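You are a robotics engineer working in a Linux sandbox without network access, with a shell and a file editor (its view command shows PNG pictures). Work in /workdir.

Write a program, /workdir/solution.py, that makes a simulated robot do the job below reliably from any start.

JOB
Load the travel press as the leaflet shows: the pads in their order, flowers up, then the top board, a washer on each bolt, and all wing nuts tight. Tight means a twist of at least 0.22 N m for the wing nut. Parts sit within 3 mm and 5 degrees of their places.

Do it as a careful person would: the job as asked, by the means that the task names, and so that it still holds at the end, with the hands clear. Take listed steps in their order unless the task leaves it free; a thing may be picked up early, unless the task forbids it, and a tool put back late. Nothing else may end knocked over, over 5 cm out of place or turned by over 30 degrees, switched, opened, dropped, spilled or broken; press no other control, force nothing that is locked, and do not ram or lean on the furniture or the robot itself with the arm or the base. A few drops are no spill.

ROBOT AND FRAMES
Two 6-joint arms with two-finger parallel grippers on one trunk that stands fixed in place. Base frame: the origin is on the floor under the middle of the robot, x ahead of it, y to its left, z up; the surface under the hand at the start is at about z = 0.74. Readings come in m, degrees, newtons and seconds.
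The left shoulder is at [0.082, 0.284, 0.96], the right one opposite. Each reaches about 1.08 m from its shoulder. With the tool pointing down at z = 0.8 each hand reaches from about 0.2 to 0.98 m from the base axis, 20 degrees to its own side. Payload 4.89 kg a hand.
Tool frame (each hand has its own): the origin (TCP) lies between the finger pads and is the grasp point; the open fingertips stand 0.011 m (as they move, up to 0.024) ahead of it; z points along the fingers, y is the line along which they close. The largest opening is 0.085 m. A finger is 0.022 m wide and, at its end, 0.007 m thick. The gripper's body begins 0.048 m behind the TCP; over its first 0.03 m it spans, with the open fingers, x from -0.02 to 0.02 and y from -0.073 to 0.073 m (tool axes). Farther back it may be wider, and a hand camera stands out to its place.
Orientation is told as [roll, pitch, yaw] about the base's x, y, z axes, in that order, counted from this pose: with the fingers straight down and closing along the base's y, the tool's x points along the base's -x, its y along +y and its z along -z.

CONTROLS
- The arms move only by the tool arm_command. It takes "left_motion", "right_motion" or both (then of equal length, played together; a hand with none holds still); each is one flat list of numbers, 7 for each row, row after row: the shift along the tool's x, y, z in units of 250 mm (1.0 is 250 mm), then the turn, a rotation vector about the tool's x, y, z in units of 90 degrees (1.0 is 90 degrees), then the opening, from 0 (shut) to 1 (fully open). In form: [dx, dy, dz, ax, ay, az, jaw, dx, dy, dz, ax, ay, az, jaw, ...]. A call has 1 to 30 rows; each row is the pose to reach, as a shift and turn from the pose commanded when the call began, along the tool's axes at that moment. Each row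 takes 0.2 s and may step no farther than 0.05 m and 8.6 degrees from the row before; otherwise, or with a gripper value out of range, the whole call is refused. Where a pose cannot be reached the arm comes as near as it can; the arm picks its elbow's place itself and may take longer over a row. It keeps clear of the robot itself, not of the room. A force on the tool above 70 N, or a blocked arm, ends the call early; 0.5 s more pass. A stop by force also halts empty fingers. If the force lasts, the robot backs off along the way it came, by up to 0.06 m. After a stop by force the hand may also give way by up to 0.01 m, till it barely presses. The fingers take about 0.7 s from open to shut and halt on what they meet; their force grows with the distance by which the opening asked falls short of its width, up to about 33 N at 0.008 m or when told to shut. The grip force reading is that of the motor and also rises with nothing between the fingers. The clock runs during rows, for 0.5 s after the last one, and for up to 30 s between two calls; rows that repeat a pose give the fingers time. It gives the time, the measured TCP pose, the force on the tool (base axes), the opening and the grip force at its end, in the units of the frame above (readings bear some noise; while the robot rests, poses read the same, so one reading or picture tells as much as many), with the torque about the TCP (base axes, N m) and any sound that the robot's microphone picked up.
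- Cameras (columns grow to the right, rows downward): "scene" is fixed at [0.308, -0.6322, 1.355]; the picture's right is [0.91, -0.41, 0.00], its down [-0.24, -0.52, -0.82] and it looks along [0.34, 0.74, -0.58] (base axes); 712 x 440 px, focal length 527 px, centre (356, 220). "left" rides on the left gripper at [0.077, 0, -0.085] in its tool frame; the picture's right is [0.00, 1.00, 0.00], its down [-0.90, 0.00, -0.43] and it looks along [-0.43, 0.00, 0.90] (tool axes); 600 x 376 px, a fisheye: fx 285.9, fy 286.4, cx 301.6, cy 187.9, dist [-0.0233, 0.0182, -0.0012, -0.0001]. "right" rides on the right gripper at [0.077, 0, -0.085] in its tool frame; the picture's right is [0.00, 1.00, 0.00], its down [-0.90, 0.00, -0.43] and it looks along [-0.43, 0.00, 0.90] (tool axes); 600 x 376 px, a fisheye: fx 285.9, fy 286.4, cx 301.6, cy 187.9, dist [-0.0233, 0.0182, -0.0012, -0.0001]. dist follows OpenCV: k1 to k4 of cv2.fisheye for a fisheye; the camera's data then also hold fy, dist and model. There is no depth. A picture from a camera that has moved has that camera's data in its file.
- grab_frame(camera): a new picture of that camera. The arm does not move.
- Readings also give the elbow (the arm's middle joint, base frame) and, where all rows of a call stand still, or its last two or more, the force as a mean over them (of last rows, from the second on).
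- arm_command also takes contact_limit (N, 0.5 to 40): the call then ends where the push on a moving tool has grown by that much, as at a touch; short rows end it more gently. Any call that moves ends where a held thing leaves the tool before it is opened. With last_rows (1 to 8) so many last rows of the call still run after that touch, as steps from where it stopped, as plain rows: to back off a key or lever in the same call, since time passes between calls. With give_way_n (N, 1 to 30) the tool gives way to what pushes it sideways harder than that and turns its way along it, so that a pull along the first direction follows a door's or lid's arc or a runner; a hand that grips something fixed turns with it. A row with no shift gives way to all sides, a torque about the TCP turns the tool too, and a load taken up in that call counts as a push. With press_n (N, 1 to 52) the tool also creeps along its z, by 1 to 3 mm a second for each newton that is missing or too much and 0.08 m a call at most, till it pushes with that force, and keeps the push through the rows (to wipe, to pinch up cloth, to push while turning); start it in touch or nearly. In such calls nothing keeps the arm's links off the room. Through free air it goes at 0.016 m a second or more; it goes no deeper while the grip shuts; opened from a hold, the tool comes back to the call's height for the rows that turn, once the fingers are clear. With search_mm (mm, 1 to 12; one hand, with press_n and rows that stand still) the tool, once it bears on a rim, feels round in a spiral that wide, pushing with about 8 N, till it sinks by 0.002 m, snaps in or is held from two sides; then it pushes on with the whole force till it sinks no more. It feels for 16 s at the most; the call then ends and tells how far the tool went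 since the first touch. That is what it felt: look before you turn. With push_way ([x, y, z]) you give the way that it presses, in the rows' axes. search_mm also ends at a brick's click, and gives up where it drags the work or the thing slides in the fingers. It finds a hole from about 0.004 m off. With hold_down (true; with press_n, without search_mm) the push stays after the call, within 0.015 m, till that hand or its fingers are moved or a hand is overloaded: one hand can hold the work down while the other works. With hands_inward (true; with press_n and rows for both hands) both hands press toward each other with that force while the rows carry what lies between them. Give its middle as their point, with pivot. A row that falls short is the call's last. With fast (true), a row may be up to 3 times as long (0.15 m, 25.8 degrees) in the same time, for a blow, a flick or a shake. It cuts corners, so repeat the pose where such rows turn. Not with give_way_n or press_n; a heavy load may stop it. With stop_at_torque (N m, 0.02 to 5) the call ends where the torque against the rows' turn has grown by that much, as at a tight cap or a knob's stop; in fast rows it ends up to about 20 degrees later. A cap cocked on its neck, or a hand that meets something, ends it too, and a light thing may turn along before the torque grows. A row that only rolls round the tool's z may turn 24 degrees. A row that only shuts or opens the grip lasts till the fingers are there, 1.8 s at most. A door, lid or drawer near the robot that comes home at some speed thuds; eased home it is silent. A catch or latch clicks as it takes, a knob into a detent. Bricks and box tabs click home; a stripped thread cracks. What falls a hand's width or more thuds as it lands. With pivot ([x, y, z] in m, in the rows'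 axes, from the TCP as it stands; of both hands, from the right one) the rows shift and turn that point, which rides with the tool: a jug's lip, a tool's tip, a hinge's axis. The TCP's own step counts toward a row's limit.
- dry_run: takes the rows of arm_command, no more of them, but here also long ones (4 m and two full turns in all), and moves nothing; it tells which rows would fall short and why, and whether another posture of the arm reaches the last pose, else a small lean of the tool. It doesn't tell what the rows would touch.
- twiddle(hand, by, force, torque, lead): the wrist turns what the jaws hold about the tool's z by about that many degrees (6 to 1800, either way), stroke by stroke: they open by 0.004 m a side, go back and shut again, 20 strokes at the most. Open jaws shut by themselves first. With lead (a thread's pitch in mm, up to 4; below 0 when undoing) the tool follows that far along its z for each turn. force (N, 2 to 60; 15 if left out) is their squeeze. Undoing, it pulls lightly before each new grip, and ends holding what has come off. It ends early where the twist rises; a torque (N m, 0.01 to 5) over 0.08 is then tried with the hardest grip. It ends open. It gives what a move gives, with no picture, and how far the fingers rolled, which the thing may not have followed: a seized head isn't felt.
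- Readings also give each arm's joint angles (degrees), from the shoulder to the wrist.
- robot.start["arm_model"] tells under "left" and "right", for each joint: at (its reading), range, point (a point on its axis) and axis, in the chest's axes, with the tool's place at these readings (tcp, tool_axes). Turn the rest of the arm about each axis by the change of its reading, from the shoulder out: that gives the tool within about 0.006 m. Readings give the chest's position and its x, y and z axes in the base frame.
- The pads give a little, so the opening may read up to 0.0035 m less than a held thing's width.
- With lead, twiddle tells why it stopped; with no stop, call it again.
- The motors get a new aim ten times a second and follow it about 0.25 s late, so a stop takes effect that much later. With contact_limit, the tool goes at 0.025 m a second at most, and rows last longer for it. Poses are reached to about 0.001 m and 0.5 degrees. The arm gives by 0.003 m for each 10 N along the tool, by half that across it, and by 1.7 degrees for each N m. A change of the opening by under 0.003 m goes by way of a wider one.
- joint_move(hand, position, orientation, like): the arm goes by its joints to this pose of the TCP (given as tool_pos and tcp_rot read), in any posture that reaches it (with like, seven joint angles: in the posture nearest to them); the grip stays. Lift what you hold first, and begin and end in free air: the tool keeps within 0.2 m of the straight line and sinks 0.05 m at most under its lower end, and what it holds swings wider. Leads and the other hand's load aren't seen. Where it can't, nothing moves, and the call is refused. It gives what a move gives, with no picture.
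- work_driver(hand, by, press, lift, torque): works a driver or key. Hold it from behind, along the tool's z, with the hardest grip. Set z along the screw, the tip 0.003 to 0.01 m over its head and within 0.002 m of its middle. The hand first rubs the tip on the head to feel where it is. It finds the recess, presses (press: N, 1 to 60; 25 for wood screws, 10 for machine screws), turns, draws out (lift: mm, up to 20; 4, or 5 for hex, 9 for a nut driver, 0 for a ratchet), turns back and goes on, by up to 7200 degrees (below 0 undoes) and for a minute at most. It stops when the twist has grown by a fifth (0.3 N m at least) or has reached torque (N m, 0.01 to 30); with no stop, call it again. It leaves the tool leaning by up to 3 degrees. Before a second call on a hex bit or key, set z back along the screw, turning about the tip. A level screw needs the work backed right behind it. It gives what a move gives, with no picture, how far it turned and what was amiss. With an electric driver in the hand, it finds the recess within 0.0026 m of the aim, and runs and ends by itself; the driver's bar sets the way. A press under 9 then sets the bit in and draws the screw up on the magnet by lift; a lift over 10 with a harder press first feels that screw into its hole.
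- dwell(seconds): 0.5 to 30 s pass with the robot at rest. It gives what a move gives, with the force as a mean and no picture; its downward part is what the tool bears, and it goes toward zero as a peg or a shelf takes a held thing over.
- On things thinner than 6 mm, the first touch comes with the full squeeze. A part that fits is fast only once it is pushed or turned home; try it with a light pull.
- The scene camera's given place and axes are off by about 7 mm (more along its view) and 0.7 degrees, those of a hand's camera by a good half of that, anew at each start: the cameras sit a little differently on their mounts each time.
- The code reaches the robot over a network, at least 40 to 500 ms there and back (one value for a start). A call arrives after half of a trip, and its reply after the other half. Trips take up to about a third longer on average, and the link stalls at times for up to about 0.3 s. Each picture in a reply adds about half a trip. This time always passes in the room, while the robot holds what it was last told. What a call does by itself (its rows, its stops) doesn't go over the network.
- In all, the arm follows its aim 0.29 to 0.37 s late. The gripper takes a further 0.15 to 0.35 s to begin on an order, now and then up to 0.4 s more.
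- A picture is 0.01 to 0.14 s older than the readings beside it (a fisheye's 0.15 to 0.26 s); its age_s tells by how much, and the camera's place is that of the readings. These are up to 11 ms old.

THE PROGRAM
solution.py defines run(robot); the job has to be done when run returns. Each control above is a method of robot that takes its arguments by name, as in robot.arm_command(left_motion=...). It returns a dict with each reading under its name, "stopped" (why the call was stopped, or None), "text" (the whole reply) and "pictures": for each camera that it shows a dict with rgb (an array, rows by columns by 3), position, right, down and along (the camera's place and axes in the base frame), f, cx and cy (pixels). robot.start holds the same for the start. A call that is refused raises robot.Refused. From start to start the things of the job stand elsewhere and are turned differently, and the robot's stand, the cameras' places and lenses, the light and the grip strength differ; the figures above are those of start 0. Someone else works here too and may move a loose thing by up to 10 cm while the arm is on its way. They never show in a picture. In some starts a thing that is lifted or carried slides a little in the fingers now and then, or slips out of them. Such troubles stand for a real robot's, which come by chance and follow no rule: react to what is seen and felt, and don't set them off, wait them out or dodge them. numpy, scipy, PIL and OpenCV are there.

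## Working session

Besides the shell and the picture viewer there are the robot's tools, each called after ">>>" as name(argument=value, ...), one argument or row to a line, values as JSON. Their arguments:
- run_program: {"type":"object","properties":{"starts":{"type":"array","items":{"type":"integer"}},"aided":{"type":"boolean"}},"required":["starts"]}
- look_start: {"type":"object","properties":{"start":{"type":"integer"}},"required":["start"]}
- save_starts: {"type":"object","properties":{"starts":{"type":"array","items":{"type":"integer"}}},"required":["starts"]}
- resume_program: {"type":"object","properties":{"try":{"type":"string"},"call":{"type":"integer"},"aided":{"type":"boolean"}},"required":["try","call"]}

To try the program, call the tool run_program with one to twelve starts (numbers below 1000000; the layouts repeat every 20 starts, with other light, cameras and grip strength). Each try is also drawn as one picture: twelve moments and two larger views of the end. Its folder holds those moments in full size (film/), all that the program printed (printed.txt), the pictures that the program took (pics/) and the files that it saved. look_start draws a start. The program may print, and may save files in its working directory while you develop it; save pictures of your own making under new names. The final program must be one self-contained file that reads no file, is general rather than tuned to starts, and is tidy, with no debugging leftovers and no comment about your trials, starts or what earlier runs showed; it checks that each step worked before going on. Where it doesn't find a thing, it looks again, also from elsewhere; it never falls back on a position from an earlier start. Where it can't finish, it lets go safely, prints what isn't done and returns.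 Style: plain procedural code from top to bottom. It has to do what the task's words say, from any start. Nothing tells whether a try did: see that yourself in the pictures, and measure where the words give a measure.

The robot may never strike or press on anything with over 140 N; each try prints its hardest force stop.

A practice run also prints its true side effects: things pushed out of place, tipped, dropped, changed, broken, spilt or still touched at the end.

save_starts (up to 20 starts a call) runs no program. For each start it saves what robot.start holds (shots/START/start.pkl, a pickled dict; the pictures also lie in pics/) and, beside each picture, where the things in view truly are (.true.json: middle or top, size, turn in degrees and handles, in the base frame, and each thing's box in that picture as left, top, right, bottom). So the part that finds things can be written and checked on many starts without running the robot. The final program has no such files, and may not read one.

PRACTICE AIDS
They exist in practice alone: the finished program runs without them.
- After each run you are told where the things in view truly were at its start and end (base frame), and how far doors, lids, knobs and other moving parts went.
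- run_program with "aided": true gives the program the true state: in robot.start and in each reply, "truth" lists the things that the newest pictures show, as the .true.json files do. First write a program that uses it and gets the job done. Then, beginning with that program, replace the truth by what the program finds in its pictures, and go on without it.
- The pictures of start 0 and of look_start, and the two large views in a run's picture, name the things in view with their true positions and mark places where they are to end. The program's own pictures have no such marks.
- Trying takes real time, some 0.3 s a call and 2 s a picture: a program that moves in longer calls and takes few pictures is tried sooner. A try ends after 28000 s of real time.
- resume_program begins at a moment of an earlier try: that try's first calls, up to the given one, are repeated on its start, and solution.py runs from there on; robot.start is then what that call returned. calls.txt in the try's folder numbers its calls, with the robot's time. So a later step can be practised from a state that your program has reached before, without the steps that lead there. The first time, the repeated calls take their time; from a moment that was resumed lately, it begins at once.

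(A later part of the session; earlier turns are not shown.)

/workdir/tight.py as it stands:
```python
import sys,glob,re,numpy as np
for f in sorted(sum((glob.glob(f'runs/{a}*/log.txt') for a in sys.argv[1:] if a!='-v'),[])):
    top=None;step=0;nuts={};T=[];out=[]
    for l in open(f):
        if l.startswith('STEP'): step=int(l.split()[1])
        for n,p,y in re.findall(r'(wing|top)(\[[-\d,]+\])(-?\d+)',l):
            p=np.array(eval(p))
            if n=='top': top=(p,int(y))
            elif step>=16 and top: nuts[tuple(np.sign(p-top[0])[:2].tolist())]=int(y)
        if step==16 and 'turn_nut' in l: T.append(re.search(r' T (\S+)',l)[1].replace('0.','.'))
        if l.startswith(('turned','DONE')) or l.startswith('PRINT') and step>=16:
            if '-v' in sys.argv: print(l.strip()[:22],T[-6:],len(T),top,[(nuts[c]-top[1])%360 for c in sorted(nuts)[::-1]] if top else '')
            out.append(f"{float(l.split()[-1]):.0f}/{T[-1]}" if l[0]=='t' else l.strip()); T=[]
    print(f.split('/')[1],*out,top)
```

>>> run_program(
  starts=[120,121,124,125,129,131,132,133,135,136,137,139],
  aided=true,
)

```text
start 120: the program ran to its end; ended at 1792 s after 878 calls; force stops 0; side effects: none; picture: runs/037_start120/film.png
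truly, at the start (base frame, m): green blotting pad middle [0.727, 0.3, 0.775], turned -87.0 degrees; yellow blotting pad middle [0.57, 0.455, 0.775], turned -94.0 degrees; pink blotting pad middle [0.727, 0.455, 0.775], turned -88.0 degrees; blue blotting pad middle [0.57, 0.3, 0.775], turned -92.0 degrees; white blotting pad middle [0.727, -0.215, 0.775], turned -86.0 degrees; travel press top middle [0.72, -0.055, 0.765], turned -90.0 degrees; washer middle [0.598, -0.02, 0.758], turned -90.0 degrees; washer middle [0.598, -0.086, 0.758], turned -90.0 degrees; washer middle [0.598, -0.152, 0.758], turned -90.0 degrees; washer middle [0.598, -0.218, 0.758], turned -90.0 degrees; wing nut middle [0.519, 0.16, 0.759], turned 35.0 degrees; wing nut middle [0.667, -0.298, 0.759], turned 136.0 degrees; wing nut middle [0.483, -0.082, 0.75], turned -114.0 degrees; wing nut middle [0.503, 0.031, 0.759], turned -100.0 degrees; travel press base middle [0.652, 0.12, 0.777], turned -90.0 degrees; travel press work board middle [0.652, 0.12, 0.756], turned -90.0 degrees
truly, at the end (base frame, m): green blotting pad middle [0.655, 0.129, 0.766], turned -95.0 degrees; yellow blotting pad middle [0.654, 0.127, 0.77], turned -94.0 degrees; pink blotting pad middle [0.654, 0.126, 0.774], turned -95.0 degrees; blue blotting pad middle [0.654, 0.125, 0.778], turned -96.0 degrees; travel press top middle [0.654, 0.127, 0.8], turned -96.0 degrees; washer middle [0.596, 0.08, 0.795], turned -88.0 degrees; washer middle [0.714, 0.175, 0.795], turned -95.0 degrees; washer middle [0.703, 0.069, 0.795], turned -105.0 degrees; washer middle [0.606, 0.186, 0.795], turned -86.0 degrees; wing nut middle [0.714, 0.176, 0.806], turned -14.0 degrees; wing nut middle [0.703, 0.068, 0.806],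 turned -154.0 degrees; wing nut middle [0.606, 0.187, 0.806], turned 24.0 degrees; wing nut middle [0.596, 0.079, 0.806], turned 34.0 degrees

start 121: the program ran to its end; ended at 1830 s after 1031 calls; force stops 0; side effects: none; picture: runs/037_start121/film.png
truly, at the start (base frame, m): green blotting pad middle [0.677, 0.3, 0.775], turned -87.0 degrees; yellow blotting pad middle [0.52, 0.455, 0.775], turned -94.0 degrees; pink blotting pad middle [0.677, 0.455, 0.775], turned -88.0 degrees; blue blotting pad middle [0.52, 0.3, 0.775], turned -92.0 degrees; white blotting pad middle [0.677, -0.215, 0.775], turned -86.0 degrees; travel press top middle [0.67, -0.055, 0.765], turned -90.0 degrees; washer middle [0.548, -0.02, 0.758], turned -90.0 degrees; washer middle [0.548, -0.086, 0.758], turned -90.0 degrees; washer middle [0.548, -0.152, 0.758], turned -90.0 degrees; washer middle [0.548, -0.218, 0.758], turned -90.0 degrees; wing nut middle [0.406, -0.214, 0.75], turned -68.0 degrees; wing nut middle [0.49, -0.198, 0.759], turned -39.0 degrees; wing nut middle [0.443, 0.09, 0.759], turned -22.0 degrees; wing nut middle [0.574, -0.28, 0.759], turned 83.0 degrees; travel press work board middle [0.602, 0.12, 0.756], turned -90.0 degrees; travel press base middle [0.602, 0.12, 0.777], turned -90.0 degrees
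truly, at the end (base frame, m): green blotting pad middle [0.61, 0.131, 0.766], turned -95.0 degrees; yellow blotting pad middle [0.61, 0.127, 0.77], turned -95.0 degrees; pink blotting pad middle [0.61, 0.127, 0.774], turned -95.0 degrees; blue blotting pad middle [0.61, 0.127, 0.778], turned -95.0 degrees; white blotting pad middle [0.611, 0.129, 0.782], turned -95.0 degrees; travel press top middle [0.61, 0.13, 0.8], turned -95.0 degrees; washer middle [0.659, 0.071, 0.795], turned -121.0 degrees; washer middle [0.561, 0.187, 0.795], turned -91.0 degrees; washer middle [0.552, 0.081, 0.795], turned -88.0 degrees; washer middle [0.669, 0.179, 0.794], turned -96.0 degrees; wing nut middle [0.552, 0.08, 0.806], turned 12.0 degrees; wing nut middle [0.659, 0.07, 0.806], turned 10.0 degrees; wing nut middle [0.669, 0.178, 0.806], turned -101.0 degrees; wing nut middle [0.561, 0.188, 0.806], turned -168.0 degrees
start_nut (-1, 1) - it does not go over the bolt
tighten_nuts - the fingers lost the nut's wings

start 124: the program ran to its end; ended at 1551 s after 851 calls; force stops 0; side effects: none; picture: runs/037_start124/film.png
truly, at the start (base frame, m): green blotting pad middle [0.677, 0.35, 0.775], turned -87.0 degrees; yellow blotting pad middle [0.52, 0.505, 0.775], turned -94.0 degrees; pink blotting pad middle [0.677, 0.505, 0.775], turned -88.0 degrees; blue blotting pad middle [0.52, 0.35, 0.775], turned -92.0 degrees; white blotting pad middle [0.677, -0.165, 0.775], turned -86.0 degrees; travel press top middle [0.67, -0.005, 0.765], turned -90.0 degrees; washer middle [0.548, 0.03, 0.758], turned -90.0 degrees; washer middle [0.548, -0.036, 0.758], turned -90.0 degrees; washer middle [0.548, -0.102, 0.758], turned -90.0 degrees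; washer middle [0.548, -0.168, 0.758], turned -90.0 degrees; wing nut middle [0.431, -0.061, 0.75], turned -63.0 degrees; wing nut middle [0.413, 0.09, 0.75], turned 105.0 degrees; wing nut middle [0.496, 0.049, 0.759], turned 115.0 degrees; wing nut middle [0.489, -0.028, 0.759], turned 132.0 degrees; travel press work board middle [0.602, 0.17, 0.756], turned -90.0 degrees; travel press base middle [0.602, 0.17, 0.777], turned -90.0 degrees
truly, at the end (base frame, m): green blotting pad middle [0.608, 0.171, 0.766], turned -91.0 degrees; yellow blotting pad middle [0.608, 0.169, 0.77], turned -91.0 degrees; pink blotting pad middle [0.607, 0.168, 0.774], turned -91.0 degrees; blue blotting pad middle [0.607, 0.169, 0.778], turned -91.0 degrees; white blotting pad middle [0.607, 0.169, 0.782], turned -91.0 degrees; travel press top middle [0.607, 0.171, 0.8], turned -92.0 degrees; washer middle [0.66, 0.115, 0.795], turned -115.0 degrees; washer middle [0.663, 0.223, 0.795], turned -93.0 degrees; washer middle [0.552, 0.119, 0.795], turned -85.0 degrees; washer middle [0.555, 0.226, 0.795], turned -80.0 degrees; wing nut middle [0.555, 0.226, 0.806], turned 55.0 degrees; wing nut middle [0.552, 0.118, 0.806], turned 81.0 degrees; wing nut middle [0.663, 0.223, 0.806], turned 177.0 degrees; wing nut middle [0.66, 0.115, 0.806], turned -150.0 degrees; travel press work board middle [0.602, 0.17, 0.756], turned -90.0 degrees; travel press base middle [0.607, 0.171, 0.777], turned -92.0 degrees

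start 125: the program ran to its end; ended at 1740 s after 976 calls; force stops 0; side effects: none; picture: runs/037_start125/film.png
truly, at the start (base frame, m): green blotting pad middle [0.577, 0.2, 0.775], turned -87.0 degrees; yellow blotting pad middle [0.42, 0.355, 0.775], turned -94.0 degrees; pink blotting pad middle [0.577, 0.355, 0.775], turned -88.0 degrees; blue blotting pad middle [0.42, 0.2, 0.775], turned -92.0 degrees; white blotting pad middle [0.577, -0.315, 0.775], turned -86.0 degrees; travel press top middle [0.57, -0.155, 0.765], turned -90.0 degrees; washer middle [0.448, -0.12, 0.758], turned -90.0 degrees; washer middle [0.448, -0.186, 0.758], turned -90.0 degrees; washer middle [0.448, -0.252, 0.758], turned -90.0 degrees; washer middle [0.448, -0.318, 0.758], turned -90.0 degrees; wing nut middle [0.4, -0.399, 0.759], turned 20.0 degrees; wing nut middle [0.372, -0.259, 0.759], turned -103.0 degrees; wing nut middle [0.619, -0.417, 0.75], turned 164.0 degrees; wing nut middle [0.312, 0.01, 0.75], turned -97.0 degrees; travel press work board middle [0.502, 0.02, 0.756], turned -90.0 degrees; travel press base middle [0.502, 0.02, 0.777], turned -90.0 degrees
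truly, at the end (base frame, m): green blotting pad middle [0.508, 0.022, 0.766], turned -93.0 degrees; yellow blotting pad middle [0.508, 0.022, 0.77], turned -93.0 degrees; pink blotting pad middle [0.507, 0.018, 0.774], turned -95.0 degrees; blue blotting pad middle [0.507, 0.018, 0.778], turned -95.0 degrees; travel press top middle [0.508, 0.019, 0.8], turned -94.0 degrees; washer middle [0.457, 0.077, 0.795], turned -84.0 degrees; washer middle [0.565, 0.07, 0.795], turned -94.0 degrees; washer middle [0.45, -0.03, 0.795], turned -102.0 degrees; washer middle [0.558, -0.037, 0.795], turned -101.0 degrees; wing nut middle [0.558, -0.037, 0.806], turned -152.0 degrees; wing nut middle [0.565, 0.07, 0.806], turned 6.0 degrees; wing nut middle [0.457, 0.077, 0.806], turned 168.0 degrees; wing nut middle [0.45, -0.03, 0.806], turned -161.0 degrees; flower t-shirt middle [0.844, -0.459, 0.772], its own corners (two of the hem, then the upper outer ends) [[0.923, -0.455, 0.741], [0.851, -0.463, 0.741], [0.795, -0.36, 0.741], [0.899, -0.536, 0.741]], the middle of its top edge [0.76, -0.436, 0.745], 21% lying open

start 129: the program ran to its end; ended at 2214 s after 1069 calls; force stops 0; side effects: none; picture: runs/037_start129/film.png
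truly, at the start (base frame, m): green blotting pad middle [0.627, 0.3, 0.775], turned -87.0 degrees; yellow blotting pad middle [0.47, 0.455, 0.775], turned -94.0 degrees; pink blotting pad middle [0.627, 0.455, 0.775], turned -88.0 degrees; blue blotting pad middle [0.47, 0.3, 0.775], turned -92.0 degrees; white blotting pad middle [0.627, -0.215, 0.775], turned -86.0 degrees; travel press top middle [0.62, -0.055, 0.765], turned -90.0 degrees; washer middle [0.498, -0.02, 0.758], turned -90.0 degrees; washer middle [0.498, -0.086, 0.758], turned -90.0 degrees; washer middle [0.498, -0.152, 0.758], turned -90.0 degrees; washer middle [0.498, -0.218, 0.758], turned -90.0 degrees; wing nut middle [0.441, 0.207, 0.759], turned -72.0 degrees; wing nut middle [0.639, -0.319, 0.747], turned -39.0 degrees; wing nut middle [0.442, -0.189, 0.759], turned -49.0 degrees; wing nut middle [0.443, -0.316, 0.75], turned 3.0 degrees; flower t-shirt middle [0.894, -0.359, 0.772], its own corners (two of the hem, then the upper outer ends) [[0.973, -0.355, 0.741], [0.901, -0.363, 0.741], [0.845, -0.261, 0.741], [0.949, -0.436, 0.741]], the middle of its top edge [0.81, -0.336, 0.745], 21% lying open; travel press leaflet middle [0.833, 0.025, 0.873], turned -89.0 degrees
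truly, at the end (base frame, m): green blotting pad middle [0.554, 0.129, 0.766], turned -93.0 degrees; yellow blotting pad middle [0.553, 0.126, 0.77], turned -93.0 degrees; pink blotting pad middle [0.554, 0.125, 0.774], turned -94.0 degrees; blue blotting pad middle [0.554, 0.125, 0.778], turned -94.0 degrees; travel press top middle [0.553, 0.127, 0.8], turned -94.0 degrees; washer middle [0.497, 0.077, 0.795], turned -97.0 degrees; washer middle [0.504, 0.183, 0.795], turned -101.0 degrees; washer middle [0.605, 0.069, 0.795], turned -96.0 degrees; washer middle [0.611, 0.177, 0.794], turned -97.0 degrees; wing nut middle [0.605, 0.07, 0.806], turned -79.0 degrees; wing nut middle [0.497, 0.076, 0.806], turned 49.0 degrees; wing nut middle [0.611, 0.177, 0.806], turned -34.0 degrees; wing nut middle [0.503, 0.184, 0.806], turned -158.0 degrees
start_nut (1, -1) - the part slipped

start 131: the program ran to its end; ended at 1626 s after 885 calls; force stops 0; side effects: none; picture: runs/037_start131/film.png
truly, at the start (base frame, m): green blotting pad middle [0.727, 0.2, 0.775], turned -87.0 degrees; yellow blotting pad middle [0.57, 0.355, 0.775], turned -94.0 degrees; pink blotting pad middle [0.727, 0.355, 0.775], turned -88.0 degrees; blue blotting pad middle [0.57, 0.2, 0.775], turned -92.0 degrees; white blotting pad middle [0.727, -0.315, 0.775], turned -86.0 degrees; travel press top middle [0.72, -0.155, 0.765], turned -90.0 degrees; washer middle [0.598, -0.12, 0.758], turned -90.0 degrees; washer middle [0.598, -0.186, 0.758], turned -90.0 degrees; washer middle [0.598, -0.252, 0.758], turned -90.0 degrees; washer middle [0.598, -0.318, 0.758], turned -90.0 degrees; wing nut middle [0.493, 0.12, 0.759], turned 64.0 degrees; wing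 nut middle [0.51, -0.069, 0.759], turned -1.0 degrees; wing nut middle [0.495, 0.029, 0.759], turned -179.0 degrees; wing nut middle [0.451, -0.373, 0.75], turned 99.0 degrees; travel press work board middle [0.652, 0.02, 0.756], turned -90.0 degrees; travel press base middle [0.652, 0.02, 0.777], turned -90.0 degrees
truly, at the end (base frame, m): green blotting pad middle [0.651, 0.024, 0.766], turned -92.0 degrees; yellow blotting pad middle [0.651, 0.024, 0.77], turned -93.0 degrees; pink blotting pad middle [0.651, 0.02, 0.774], turned -93.0 degrees; blue blotting pad middle [0.651, 0.02, 0.778], turned -93.0 degrees; travel press top middle [0.652, 0.022, 0.8], turned -93.0 degrees; washer middle [0.6, 0.078, 0.795], turned -96.0 degrees; washer middle [0.707, 0.073, 0.795], turned -93.0 degrees; washer middle [0.702, -0.033, 0.795], turned -101.0 degrees; washer middle [0.594, -0.028, 0.795], turned -100.0 degrees; wing nut middle [0.594, -0.029, 0.806], turned 14.0 degrees; wing nut middle [0.708, 0.074, 0.806], turned -8.0 degrees; wing nut middle [0.702, -0.034, 0.806], turned -10.0 degrees; wing nut middle [0.6, 0.079, 0.806], turned 100.0 degrees

start 132: the program ran to its end; ended at 1984 s after 921 calls; force stops 0; side effects: none; picture: runs/037_start132/film.png
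truly, at the start (base frame, m): green blotting pad middle [0.577, 0.3, 0.775], turned -87.0 degrees; yellow blotting pad middle [0.42, 0.455, 0.775], turned -94.0 degrees; pink blotting pad middle [0.577, 0.455, 0.775], turned -88.0 degrees; blue blotting pad middle [0.42, 0.3, 0.775], turned -92.0 degrees; white blotting pad middle [0.577, -0.215, 0.775], turned -86.0 degrees; travel press top middle [0.57, -0.055, 0.765], turned -90.0 degrees; washer middle [0.448, -0.02, 0.758], turned -90.0 degrees; washer middle [0.448, -0.086, 0.758], turned -90.0 degrees; washer middle [0.448, -0.152, 0.758], turned -90.0 degrees; washer middle [0.448, -0.218, 0.758], turned -90.0 degrees; wing nut middle [0.344, 0.022, 0.759], turned 158.0 degrees; wing nut middle [0.343, 0.107, 0.759], turned -109.0 degrees; wing nut middle [0.534, -0.325, 0.747], turned -3.0 degrees; wing nut middle [0.502, -0.238, 0.759], turned -110.0 degrees; travel press leaflet middle [0.801, 0.046, 0.873], turned -93.0 degrees; travel press work board middle [0.502, 0.12, 0.756], turned -90.0 degrees
truly, at the end (base frame, m): green blotting pad middle [0.504, 0.122, 0.766], turned -94.0 degrees; yellow blotting pad middle [0.504, 0.121, 0.77], turned -94.0 degrees; pink blotting pad middle [0.504, 0.117, 0.774], turned -95.0 degrees; blue blotting pad middle [0.504, 0.118, 0.778], turned -95.0 degrees; travel press top middle [0.505, 0.12, 0.8], turned -94.0 degrees; washer middle [0.446, 0.07, 0.795], turned -102.0 degrees; washer middle [0.561, 0.17, 0.795], turned -93.0 degrees; washer middle [0.554, 0.062, 0.795], turned -102.0 degrees; washer middle [0.454, 0.177, 0.795], turned -91.0 degrees; wing nut middle [0.562, 0.17, 0.806], turned -144.0 degrees; wing nut middle [0.446, 0.069, 0.806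], turned 18.0 degrees; wing nut middle [0.454, 0.177, 0.806], turned -5.0 degrees; wing nut middle [0.554, 0.062, 0.806], turned 33.0 degrees

start 133: the program ran to its end; ended at 1734 s after 989 calls; force stops 0; side effects: none; picture: runs/037_start133/film.png
truly, at the start (base frame, m): green blotting pad middle [0.62, 0.267, 0.775], turned -42.0 degrees; yellow blotting pad middle [0.4, 0.265, 0.775], turned -49.0 degrees; pink blotting pad middle [0.511, 0.376, 0.775], turned -43.0 degrees; blue blotting pad middle [0.509, 0.156, 0.775], turned -47.0 degrees; white blotting pad middle [0.984, -0.098, 0.775], turned -41.0 degrees; travel press top middle [0.866, 0.011, 0.765], turned -45.0 degrees; washer middle [0.755, -0.051, 0.758], turned -45.0 degrees; washer middle [0.802, -0.098, 0.758], turned -45.0 degrees; washer middle [0.849, -0.144, 0.758], turned -45.0 degrees; washer middle [0.895, -0.191, 0.758], turned -45.0 degrees; wing nut middle [0.895, -0.303, 0.759], turned -52.0 degrees; wing nut middle [1.012, -0.212, 0.75], turned 45.0 degrees; wing nut middle [0.74, -0.213, 0.747], turned -71.0 degrees; wing nut middle [0.931, -0.228, 0.759], turned 144.0 degrees; travel press work board middle [0.694, 0.086, 0.756], turned -45.0 degrees; travel press base middle [0.694, 0.086, 0.777], turned -45.0 degrees
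truly, at the end (base frame, m): green blotting pad middle [0.694, 0.097, 0.766], turned -52.0 degrees; yellow blotting pad middle [0.696, 0.097, 0.77], turned -52.0 degrees; pink blotting pad middle [0.694, 0.095, 0.774], turned -51.0 degrees; blue blotting pad middle [0.694, 0.095, 0.778], turned -50.0 degrees; travel press top middle [0.694, 0.095, 0.8], turned -52.0 degrees; washer middle [0.685, 0.021, 0.795], turned -49.0 degrees; washer middle [0.619, 0.105, 0.795], turned -43.0 degrees; washer middle [0.704, 0.171, 0.795], turned -58.0 degrees; washer middle [0.77, 0.087, 0.795], turned -54.0 degrees; wing nut middle [0.704, 0.172, 0.806], turned 176.0 degrees; wing nut middle [0.619, 0.106, 0.806], turned 141.0 degrees; wing nut middle [0.685, 0.02, 0.806], turned 148.0 degrees; wing nut middle [0.77, 0.087, 0.806], turned 175.0 degrees; travel press leaflet middle [0.83, 0.385, 0.873], turned -37.0 degrees

start 135: the program ran to its end; ended at 2056 s after 1034 calls; force stops 0; side effects: none; picture: runs/037_start135/film.png
truly, at the start (base frame, m): green blotting pad middle [0.577, 0.3, 0.775], turned -87.0 degrees; yellow blotting pad middle [0.42, 0.455, 0.775], turned -94.0 degrees; pink blotting pad middle [0.577, 0.455, 0.775], turned -88.0 degrees; blue blotting pad middle [0.42, 0.3, 0.775], turned -92.0 degrees; white blotting pad middle [0.577, -0.215, 0.775], turned -86.0 degrees; travel press top middle [0.57, -0.055, 0.765], turned -90.0 degrees; washer middle [0.448, -0.02, 0.758], turned -90.0 degrees; washer middle [0.448, -0.086, 0.758], turned -90.0 degrees; washer middle [0.448, -0.152, 0.758], turned -90.0 degrees; washer middle [0.448, -0.218, 0.758], turned -90.0 degrees; wing nut middle [0.332, -0.117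, 0.75], turned 106.0 degrees; wing nut middle [0.311, 0.158, 0.75], turned 111.0 degrees; wing nut middle [0.677, -0.009, 0.75], turned 80.0 degrees; wing nut middle [0.382, 0.04, 0.759], turned 22.0 degrees; travel press leaflet middle [0.812, 0.258, 0.873], turned -91.0 degrees; travel press base middle [0.502, 0.12, 0.777], turned -90.0 degrees
truly, at the end (base frame, m): green blotting pad middle [0.505, 0.125, 0.766], turned -93.0 degrees; yellow blotting pad middle [0.504, 0.124, 0.77], turned -93.0 degrees; pink blotting pad middle [0.505, 0.121, 0.774], turned -93.0 degrees; blue blotting pad middle [0.503, 0.123, 0.778], turned -92.0 degrees; travel press top middle [0.504, 0.123, 0.8], turned -93.0 degrees; washer middle [0.448, 0.073, 0.795], turned -86.0 degrees; washer middle [0.561, 0.174, 0.795], turned -101.0 degrees; washer middle [0.556, 0.067, 0.795], turned -87.0 degrees; washer middle [0.454, 0.18, 0.795], turned -116.0 degrees; wing nut middle [0.555, 0.066, 0.806], turned -142.0 degrees; wing nut middle [0.562, 0.174, 0.806], turned 161.0 degrees; wing nut middle [0.448, 0.073, 0.806], turned -152.0 degrees; wing nut middle [0.454, 0.18, 0.806], turned -74.0 degrees

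start 136: the program ran to its end; ended at 2069 s after 1021 calls; force stops 0; side effects: none; picture: runs/037_start136/film.png
truly, at the start (base frame, m): green blotting pad middle [0.627, 0.35, 0.775], turned -87.0 degrees; yellow blotting pad middle [0.47, 0.505, 0.775], turned -94.0 degrees; pink blotting pad middle [0.627, 0.505, 0.775], turned -88.0 degrees; blue blotting pad middle [0.47, 0.35, 0.775], turned -92.0 degrees; white blotting pad middle [0.627, -0.165, 0.775], turned -86.0 degrees; travel press top middle [0.599, -0.013, 0.765], turned 178.0 degrees; washer middle [0.498, 0.03, 0.758], turned -90.0 degrees; washer middle [0.498, -0.036, 0.758], turned -90.0 degrees; washer middle [0.498, -0.102, 0.758], turned -90.0 degrees; washer middle [0.498, -0.168, 0.758], turned -90.0 degrees; wing nut middle [0.433, 0.263, 0.759], turned -147.0 degrees; wing nut middle [0.41, 0.117, 0.759], turned 71.0 degrees; wing nut middle [0.677, 0.109, 0.759], turned 15.0 degrees; wing nut middle [0.403, -0.218, 0.759], turned 172.0 degrees; travel press base middle [0.552, 0.17, 0.777], turned -90.0 degrees; travel press work board middle [0.552, 0.17, 0.756], turned -90.0 degrees
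truly, at the end (base frame, m): green blotting pad middle [0.551, 0.176, 0.766], turned -98.0 degrees; yellow blotting pad middle [0.549, 0.173, 0.77], turned -97.0 degrees; pink blotting pad middle [0.55, 0.172, 0.774], turned -97.0 degrees; blue blotting pad middle [0.551, 0.172, 0.778], turned -96.0 degrees; white blotting pad middle [0.551, 0.173, 0.782], turned -96.0 degrees; travel press top middle [0.551, 0.174, 0.8], turned 83.0 degrees; washer middle [0.597, 0.113, 0.795], turned -112.0 degrees; washer middle [0.504, 0.233, 0.795], turned -87.0 degrees; washer middle [0.491, 0.127, 0.795], turned -104.0 degrees; washer middle [0.61, 0.221, 0.795], turned -97.0 degrees; wing nut middle [0.504, 0.234, 0.806], turned -33.0 degrees; wing nut middle [0.491, 0.127, 0.806], turned -151.0 degrees; wing nut middle [0.598, 0.114, 0.806], turned 44.0 degrees; wing nut middle [0.611, 0.221, 0.806], turned -145.0 degrees; travel press work board middle [0.552, 0.17, 0.756], turned -90.0 degrees; travel press base middle [0.551, 0.174, 0.777], turned -97.0 degrees

start 137: the program ran to its end; ended at 1799 s after 1025 calls; force stops 0; side effects: none; picture: runs/037_start137/film.png
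truly, at the start (base frame, m): green blotting pad middle [0.627, 0.3, 0.775], turned -87.0 degrees; yellow blotting pad middle [0.47, 0.455, 0.775], turned -94.0 degrees; pink blotting pad middle [0.627, 0.455, 0.775], turned -88.0 degrees; blue blotting pad middle [0.47, 0.3, 0.775], turned -92.0 degrees; white blotting pad middle [0.627, -0.215, 0.775], turned -86.0 degrees; travel press top middle [0.62, -0.055, 0.765], turned -90.0 degrees; washer middle [0.498, -0.02, 0.758], turned -90.0 degrees; washer middle [0.498, -0.086, 0.758], turned -90.0 degrees; washer middle [0.498, -0.152, 0.758], turned -90.0 degrees; washer middle [0.498, -0.218, 0.758], turned -90.0 degrees; wing nut middle [0.358, -0.184, 0.75], turned 102.0 degrees; wing nut middle [0.483, -0.316, 0.751], turned -107.0 degrees; wing nut middle [0.434, -0.152, 0.759], turned -5.0 degrees; wing nut middle [0.553, -0.175, 0.759], turned -82.0 degrees; travel press leaflet middle [0.865, 0.229, 0.873], turned -94.0 degrees; travel press work board middle [0.552, 0.12, 0.756], turned -90.0 degrees
truly, at the end (base frame, m): green blotting pad middle [0.557, 0.126, 0.766], turned -94.0 degrees; yellow blotting pad middle [0.557, 0.124, 0.77], turned -94.0 degrees; pink blotting pad middle [0.557, 0.124, 0.774], turned -94.0 degrees; blue blotting pad middle [0.556, 0.123, 0.778], turned -94.0 degrees; travel press top middle [0.556, 0.125, 0.8], turned -94.0 degrees; washer middle [0.499, 0.075, 0.795], turned -87.0 degrees; washer middle [0.614, 0.173, 0.795], turned -94.0 degrees; washer middle [0.607, 0.067, 0.795], turned -102.0 degrees; washer middle [0.507, 0.181, 0.794], turned -102.0 degrees; wing nut middle [0.607, 0.066, 0.806], turned -143.0 degrees; wing nut middle [0.499, 0.074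, 0.806], turned 6.0 degrees; wing nut middle [0.507, 0.182, 0.806], turned -23.0 degrees; wing nut middle [0.615, 0.174, 0.806], turned 28.0 degrees
lay_top - the fingers met something on the way down

start 139: the program ran to its end; ended at 1630 s after 923 calls; force stops 0; side effects: none; picture: runs/037_start139/film.png
truly, at the start (base frame, m): green blotting pad middle [0.677, 0.35, 0.775], turned -87.0 degrees; yellow blotting pad middle [0.52, 0.505, 0.775], turned -94.0 degrees; pink blotting pad middle [0.677, 0.505, 0.775], turned -88.0 degrees; blue blotting pad middle [0.52, 0.35, 0.775], turned -92.0 degrees; white blotting pad middle [0.677, -0.165, 0.775], turned -86.0 degrees; travel press top middle [0.67, -0.005, 0.765], turned -90.0 degrees; washer middle [0.548, 0.03, 0.758], turned -90.0 degrees; washer middle [0.548, -0.036, 0.758], turned -90.0 degrees; washer middle [0.548, -0.102, 0.758], turned -90.0 degrees; washer middle [0.548, -0.168, 0.758], turned -90.0 degrees; wing nut middle [0.417, -0.145, 0.75], turned 8.0 degrees; wing nut middle [0.456, -0.268, 0.75], turned 98.0 degrees; wing nut middle [0.671, -0.267, 0.75], turned 174.0 degrees; wing nut middle [0.593, -0.199, 0.759], turned 120.0 degrees; travel press work board middle [0.602, 0.17, 0.756], turned -90.0 degrees; travel press base middle [0.602, 0.17, 0.777], turned -90.0 degrees
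truly, at the end (base frame, m): green blotting pad middle [0.606, 0.179, 0.766], turned -91.0 degrees; yellow blotting pad middle [0.606, 0.175, 0.77], turned -92.0 degrees; pink blotting pad middle [0.606, 0.175, 0.774], turned -93.0 degrees; blue blotting pad middle [0.606, 0.175, 0.778], turned -92.0 degrees; travel press top middle [0.607, 0.177, 0.8], turned -92.0 degrees; washer middle [0.55, 0.126, 0.795], turned -88.0 degrees; washer middle [0.662, 0.229, 0.795], turned -94.0 degrees; washer middle [0.555, 0.232, 0.795], turned -86.0 degrees; washer middle [0.658, 0.121, 0.795], turned -85.0 degrees; wing nut middle [0.658, 0.121, 0.806], turned 36.0 degrees; wing nut middle [0.662, 0.229, 0.806], turned -149.0 degrees; wing nut middle [0.55, 0.125, 0.806], turned -149.0 degrees; wing nut middle [0.554, 0.233, 0.806], turned -151.0 degrees; travel press work board middle [0.602, 0.17, 0.756], turned -90.0 degrees; travel press base middle [0.606, 0.177, 0.777], turned -92.0 degrees
```

```bash
cd /workdir; ls; cat mk.py; wc -l src/*; grep -n "log(" src/*.py
```

```text
back.py
cam0.py
creep.py
creep2.py
drift.py
e1.py
e2.py
e3.py
e30.py
e31.py
e4.py
e40.py
e41.py
e42.py
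e43.py
e44.py
e45.py
e46.py
e5.py
e50.py
e51.py
e52.py
e6.py
ed.py
ends.py
holds.py
jit.py
jumps.py
lg.sh
lib0.py
m.py
mk.py
mkdrop.py
mkprobe.py
mock.py
mont.py
mt.py
off.py
padoff.py
padyaw.py
pecks.py
pics
probes.py
runs
seat.py
seats.py
shots
slips.py
solution.py
src
src_020
src_023
src_024
src_030
src_037
start0
t1.py
t10.py
t11.py
t12.py
t13.py
t14.py
t15.py
t16.py
t17.py
t18.py
t19.py
t2.py
t20.py
t21.py
t3.py
t4.py
t5.py
t6.py
t7.py
t8.py
t9.py
t_nut.py
t_pads.py
t_survey.py
tight.py
tints.pkl
tr.py
v
x_break.py
x_drop.py
x_pinch.py
x_probe.py
x_second.py
import sys,glob
# mk.py [final] | [last=N] [resume=path.st]
o=dict(a.split('=') if '=' in a else (a,1) for a in sys.argv[1:])
s=''.join(open(f).read() for f in sorted(glob.glob('/workdir/src/[a-y]_*.py')))
res=[]
for r in o['resume'].split(',') if 'resume' in o else []:
    run,n=r.split(':'); c=[l.split()[-1] for l in open(f'/workdir/runs/{run}/log.txt') if l.startswith(f'STEP {n} ')][0]
    print(run,n,'call',c); res.append(open(f'/workdir/runs/{run}/step{int(n):02d}.st','rb').read())
if 'final' not in o:
    s+=open('/workdir/src/z_dev.py').read()+f"LAST={o.get('last',99)}\nRESUME={res!r}\n"
    if 'extra' in o: s+=open(o['extra']).read()
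open('/workdir/solution.py','w').write(s); compile(s,'s','exec'); print(len(s.split('\n')),'lines')
import dis,builtins,types,re
def walk(c):
    yield c
    for k in c.co_consts:
        if isinstance(k,types.CodeType): yield from walk(k)
top=compile(s,'s','exec'); known={i.argval for i in dis.get_instructions(top) if i.opname in('STORE_NAME','STORE_GLOBAL')}; used=set()
for c in walk(top):
    for i in dis.get_instructions(c):
        if i.opname in('LOAD_GLOBAL','LOAD_NAME'):
            used.add(i.argval)
            if i.argval not in known and not hasattr(builtins,i.argval): print('UNDEFINED',i.argval,'in',c.co_name)
print('unused:',sorted(known-used-{'run','copy','traceback'}))
  163 src/a_head.py
  272 src/b_move.py
  134 src/c_cam.py
  229 src/d_find.py
  138 src/e_room.py
  167 src/f_survey.py
  195 src/g_pads.py
  471 src/h_parts.py
   63 src/y_run.py
   66 src/z_dev.py
 1898 total
src/d_find.py:182:    log("fallen", name, brief(about), share)
src/g_pads.py:78:    log("hold share", best[1])
src/g_pads.py:169:    log("pad off", *[(brief((place - kit["press"]) * [1000, 1000, 1]), round(share, 2)) for place, share in found])
src/h_parts.py:92:    log("top in hand", brief(relative(chain(tool, within), best[0])), best[1])
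src/h_parts.py:154:    log("in hand", round(score, 2), slid, round(tool[0][2] - aim[2], 4), round(tilt_of(pose[1])), within)
src/h_parts.py:206:    log("aside", hand, brief(pose), brief(later))
src/h_parts.py:281:    log("washer on", score)
src/h_parts.py:374:        log("nut on", score, pose[0] - about)
src/h_parts.py:454:            log("turned", corner, angle)
src/z_dev.py:7:def log(*a):
src/z_dev.py:29:        log(DEV['calls'], 'PIC', name, ch)
src/z_dev.py:31:        if 'short' in r['text']: log(DEV['calls'], 'DRY', w, r['text'][:230].replace('\n', ' '))
src/z_dev.py:36:        log(DEV['calls'], r['time_s'], w, h[0], *[str(x).replace(' ', '') for x in ([round(x * 1000, 1) for x in r[h + '_tool_pos']], r[h + '_tcp_rot'], r[h + '_force'])], 'T', r[h + '_ft_torque'][2], 'o', round(r[h + '_opening'] * 1000, 1), r[h + '_gripper_force'], ('>> ' + ' ; '.join(ex)) if ex else '', ch)
src/z_dev.py:48:        log('   =', name, brief(r), brief(after(*a)) if after else '', f'{time.process_time()-t:.1f}s'); return r
src/z_dev.py:62:    log('STEP', DEV['step'], step.__name__, a[:1], 'call', DEV['calls'])
src/z_dev.py:66:def print(*a): _print(*a); log('PRINT', *a)
```

```bash
cd /workdir; python tight.py 037 2>&1 | tail -60; python back.py 037 2>&1 | tail -20
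```

```text
Traceback (most recent call last):
  File "/workdir/tight.py", line 13, in <module>
    out.append(f"{float(l.split()[-1]):.0f}/{T[-1]}" if l[0]=='t' else l.strip()); T=[]
                                             ~^^^^
IndexError: list index out of range
120 727//+34 518//-1 507//-1 507//+0 4//+1 6//+0 6//+0 6//-1
121 154//+33 536//+0 531//+1 532//+0 3//+0 7//-1 6//+0 6//+0
124 631//+79 502//+0 505//+0 644//+0 6//+0 0//+0 12//+0 7//+0
125 567//+29 566//+0 488//+0 704//-1 5//-1 5//-1 17//+0 5//+0 5//+1 5//+1 6//+0
129 586//+3 512//+1 621//-1 495//+0 4//-1 19//+1 7//+0 7//+0 4//+1 7//+0
131 616//+72 624//+1 486//-1 645//+0 7//-2 4//+0 12//-1 6//+0
132 535//+58 560//+0 508//+0 533//+1 39//+0 7//+0 6//+0 4//+0 5//-1
133 770//+48 526//+0 547//+0 515//+0 8//+0 4//+0 4//+0 6//+0
135 555//+97 650//+17 504//+0 519//+0 61//-1 5//+0 8//-1 4//-1 6//-1
136 565//+119 575//+39 477//+0 520//+0 67//-1 4//-1 19//-2 5//+0 9//-1 4//-1 7//-1
137 561//+79 582//+2 492//+1 547//+0 40//-1 5//+0 18//+0 6//-1 11//-1 5//+0 6//-1
139 583//+111 516//+0 495//-3 515//-1 50//+0 10//-1 9//+0 6//-1 7//+0
```

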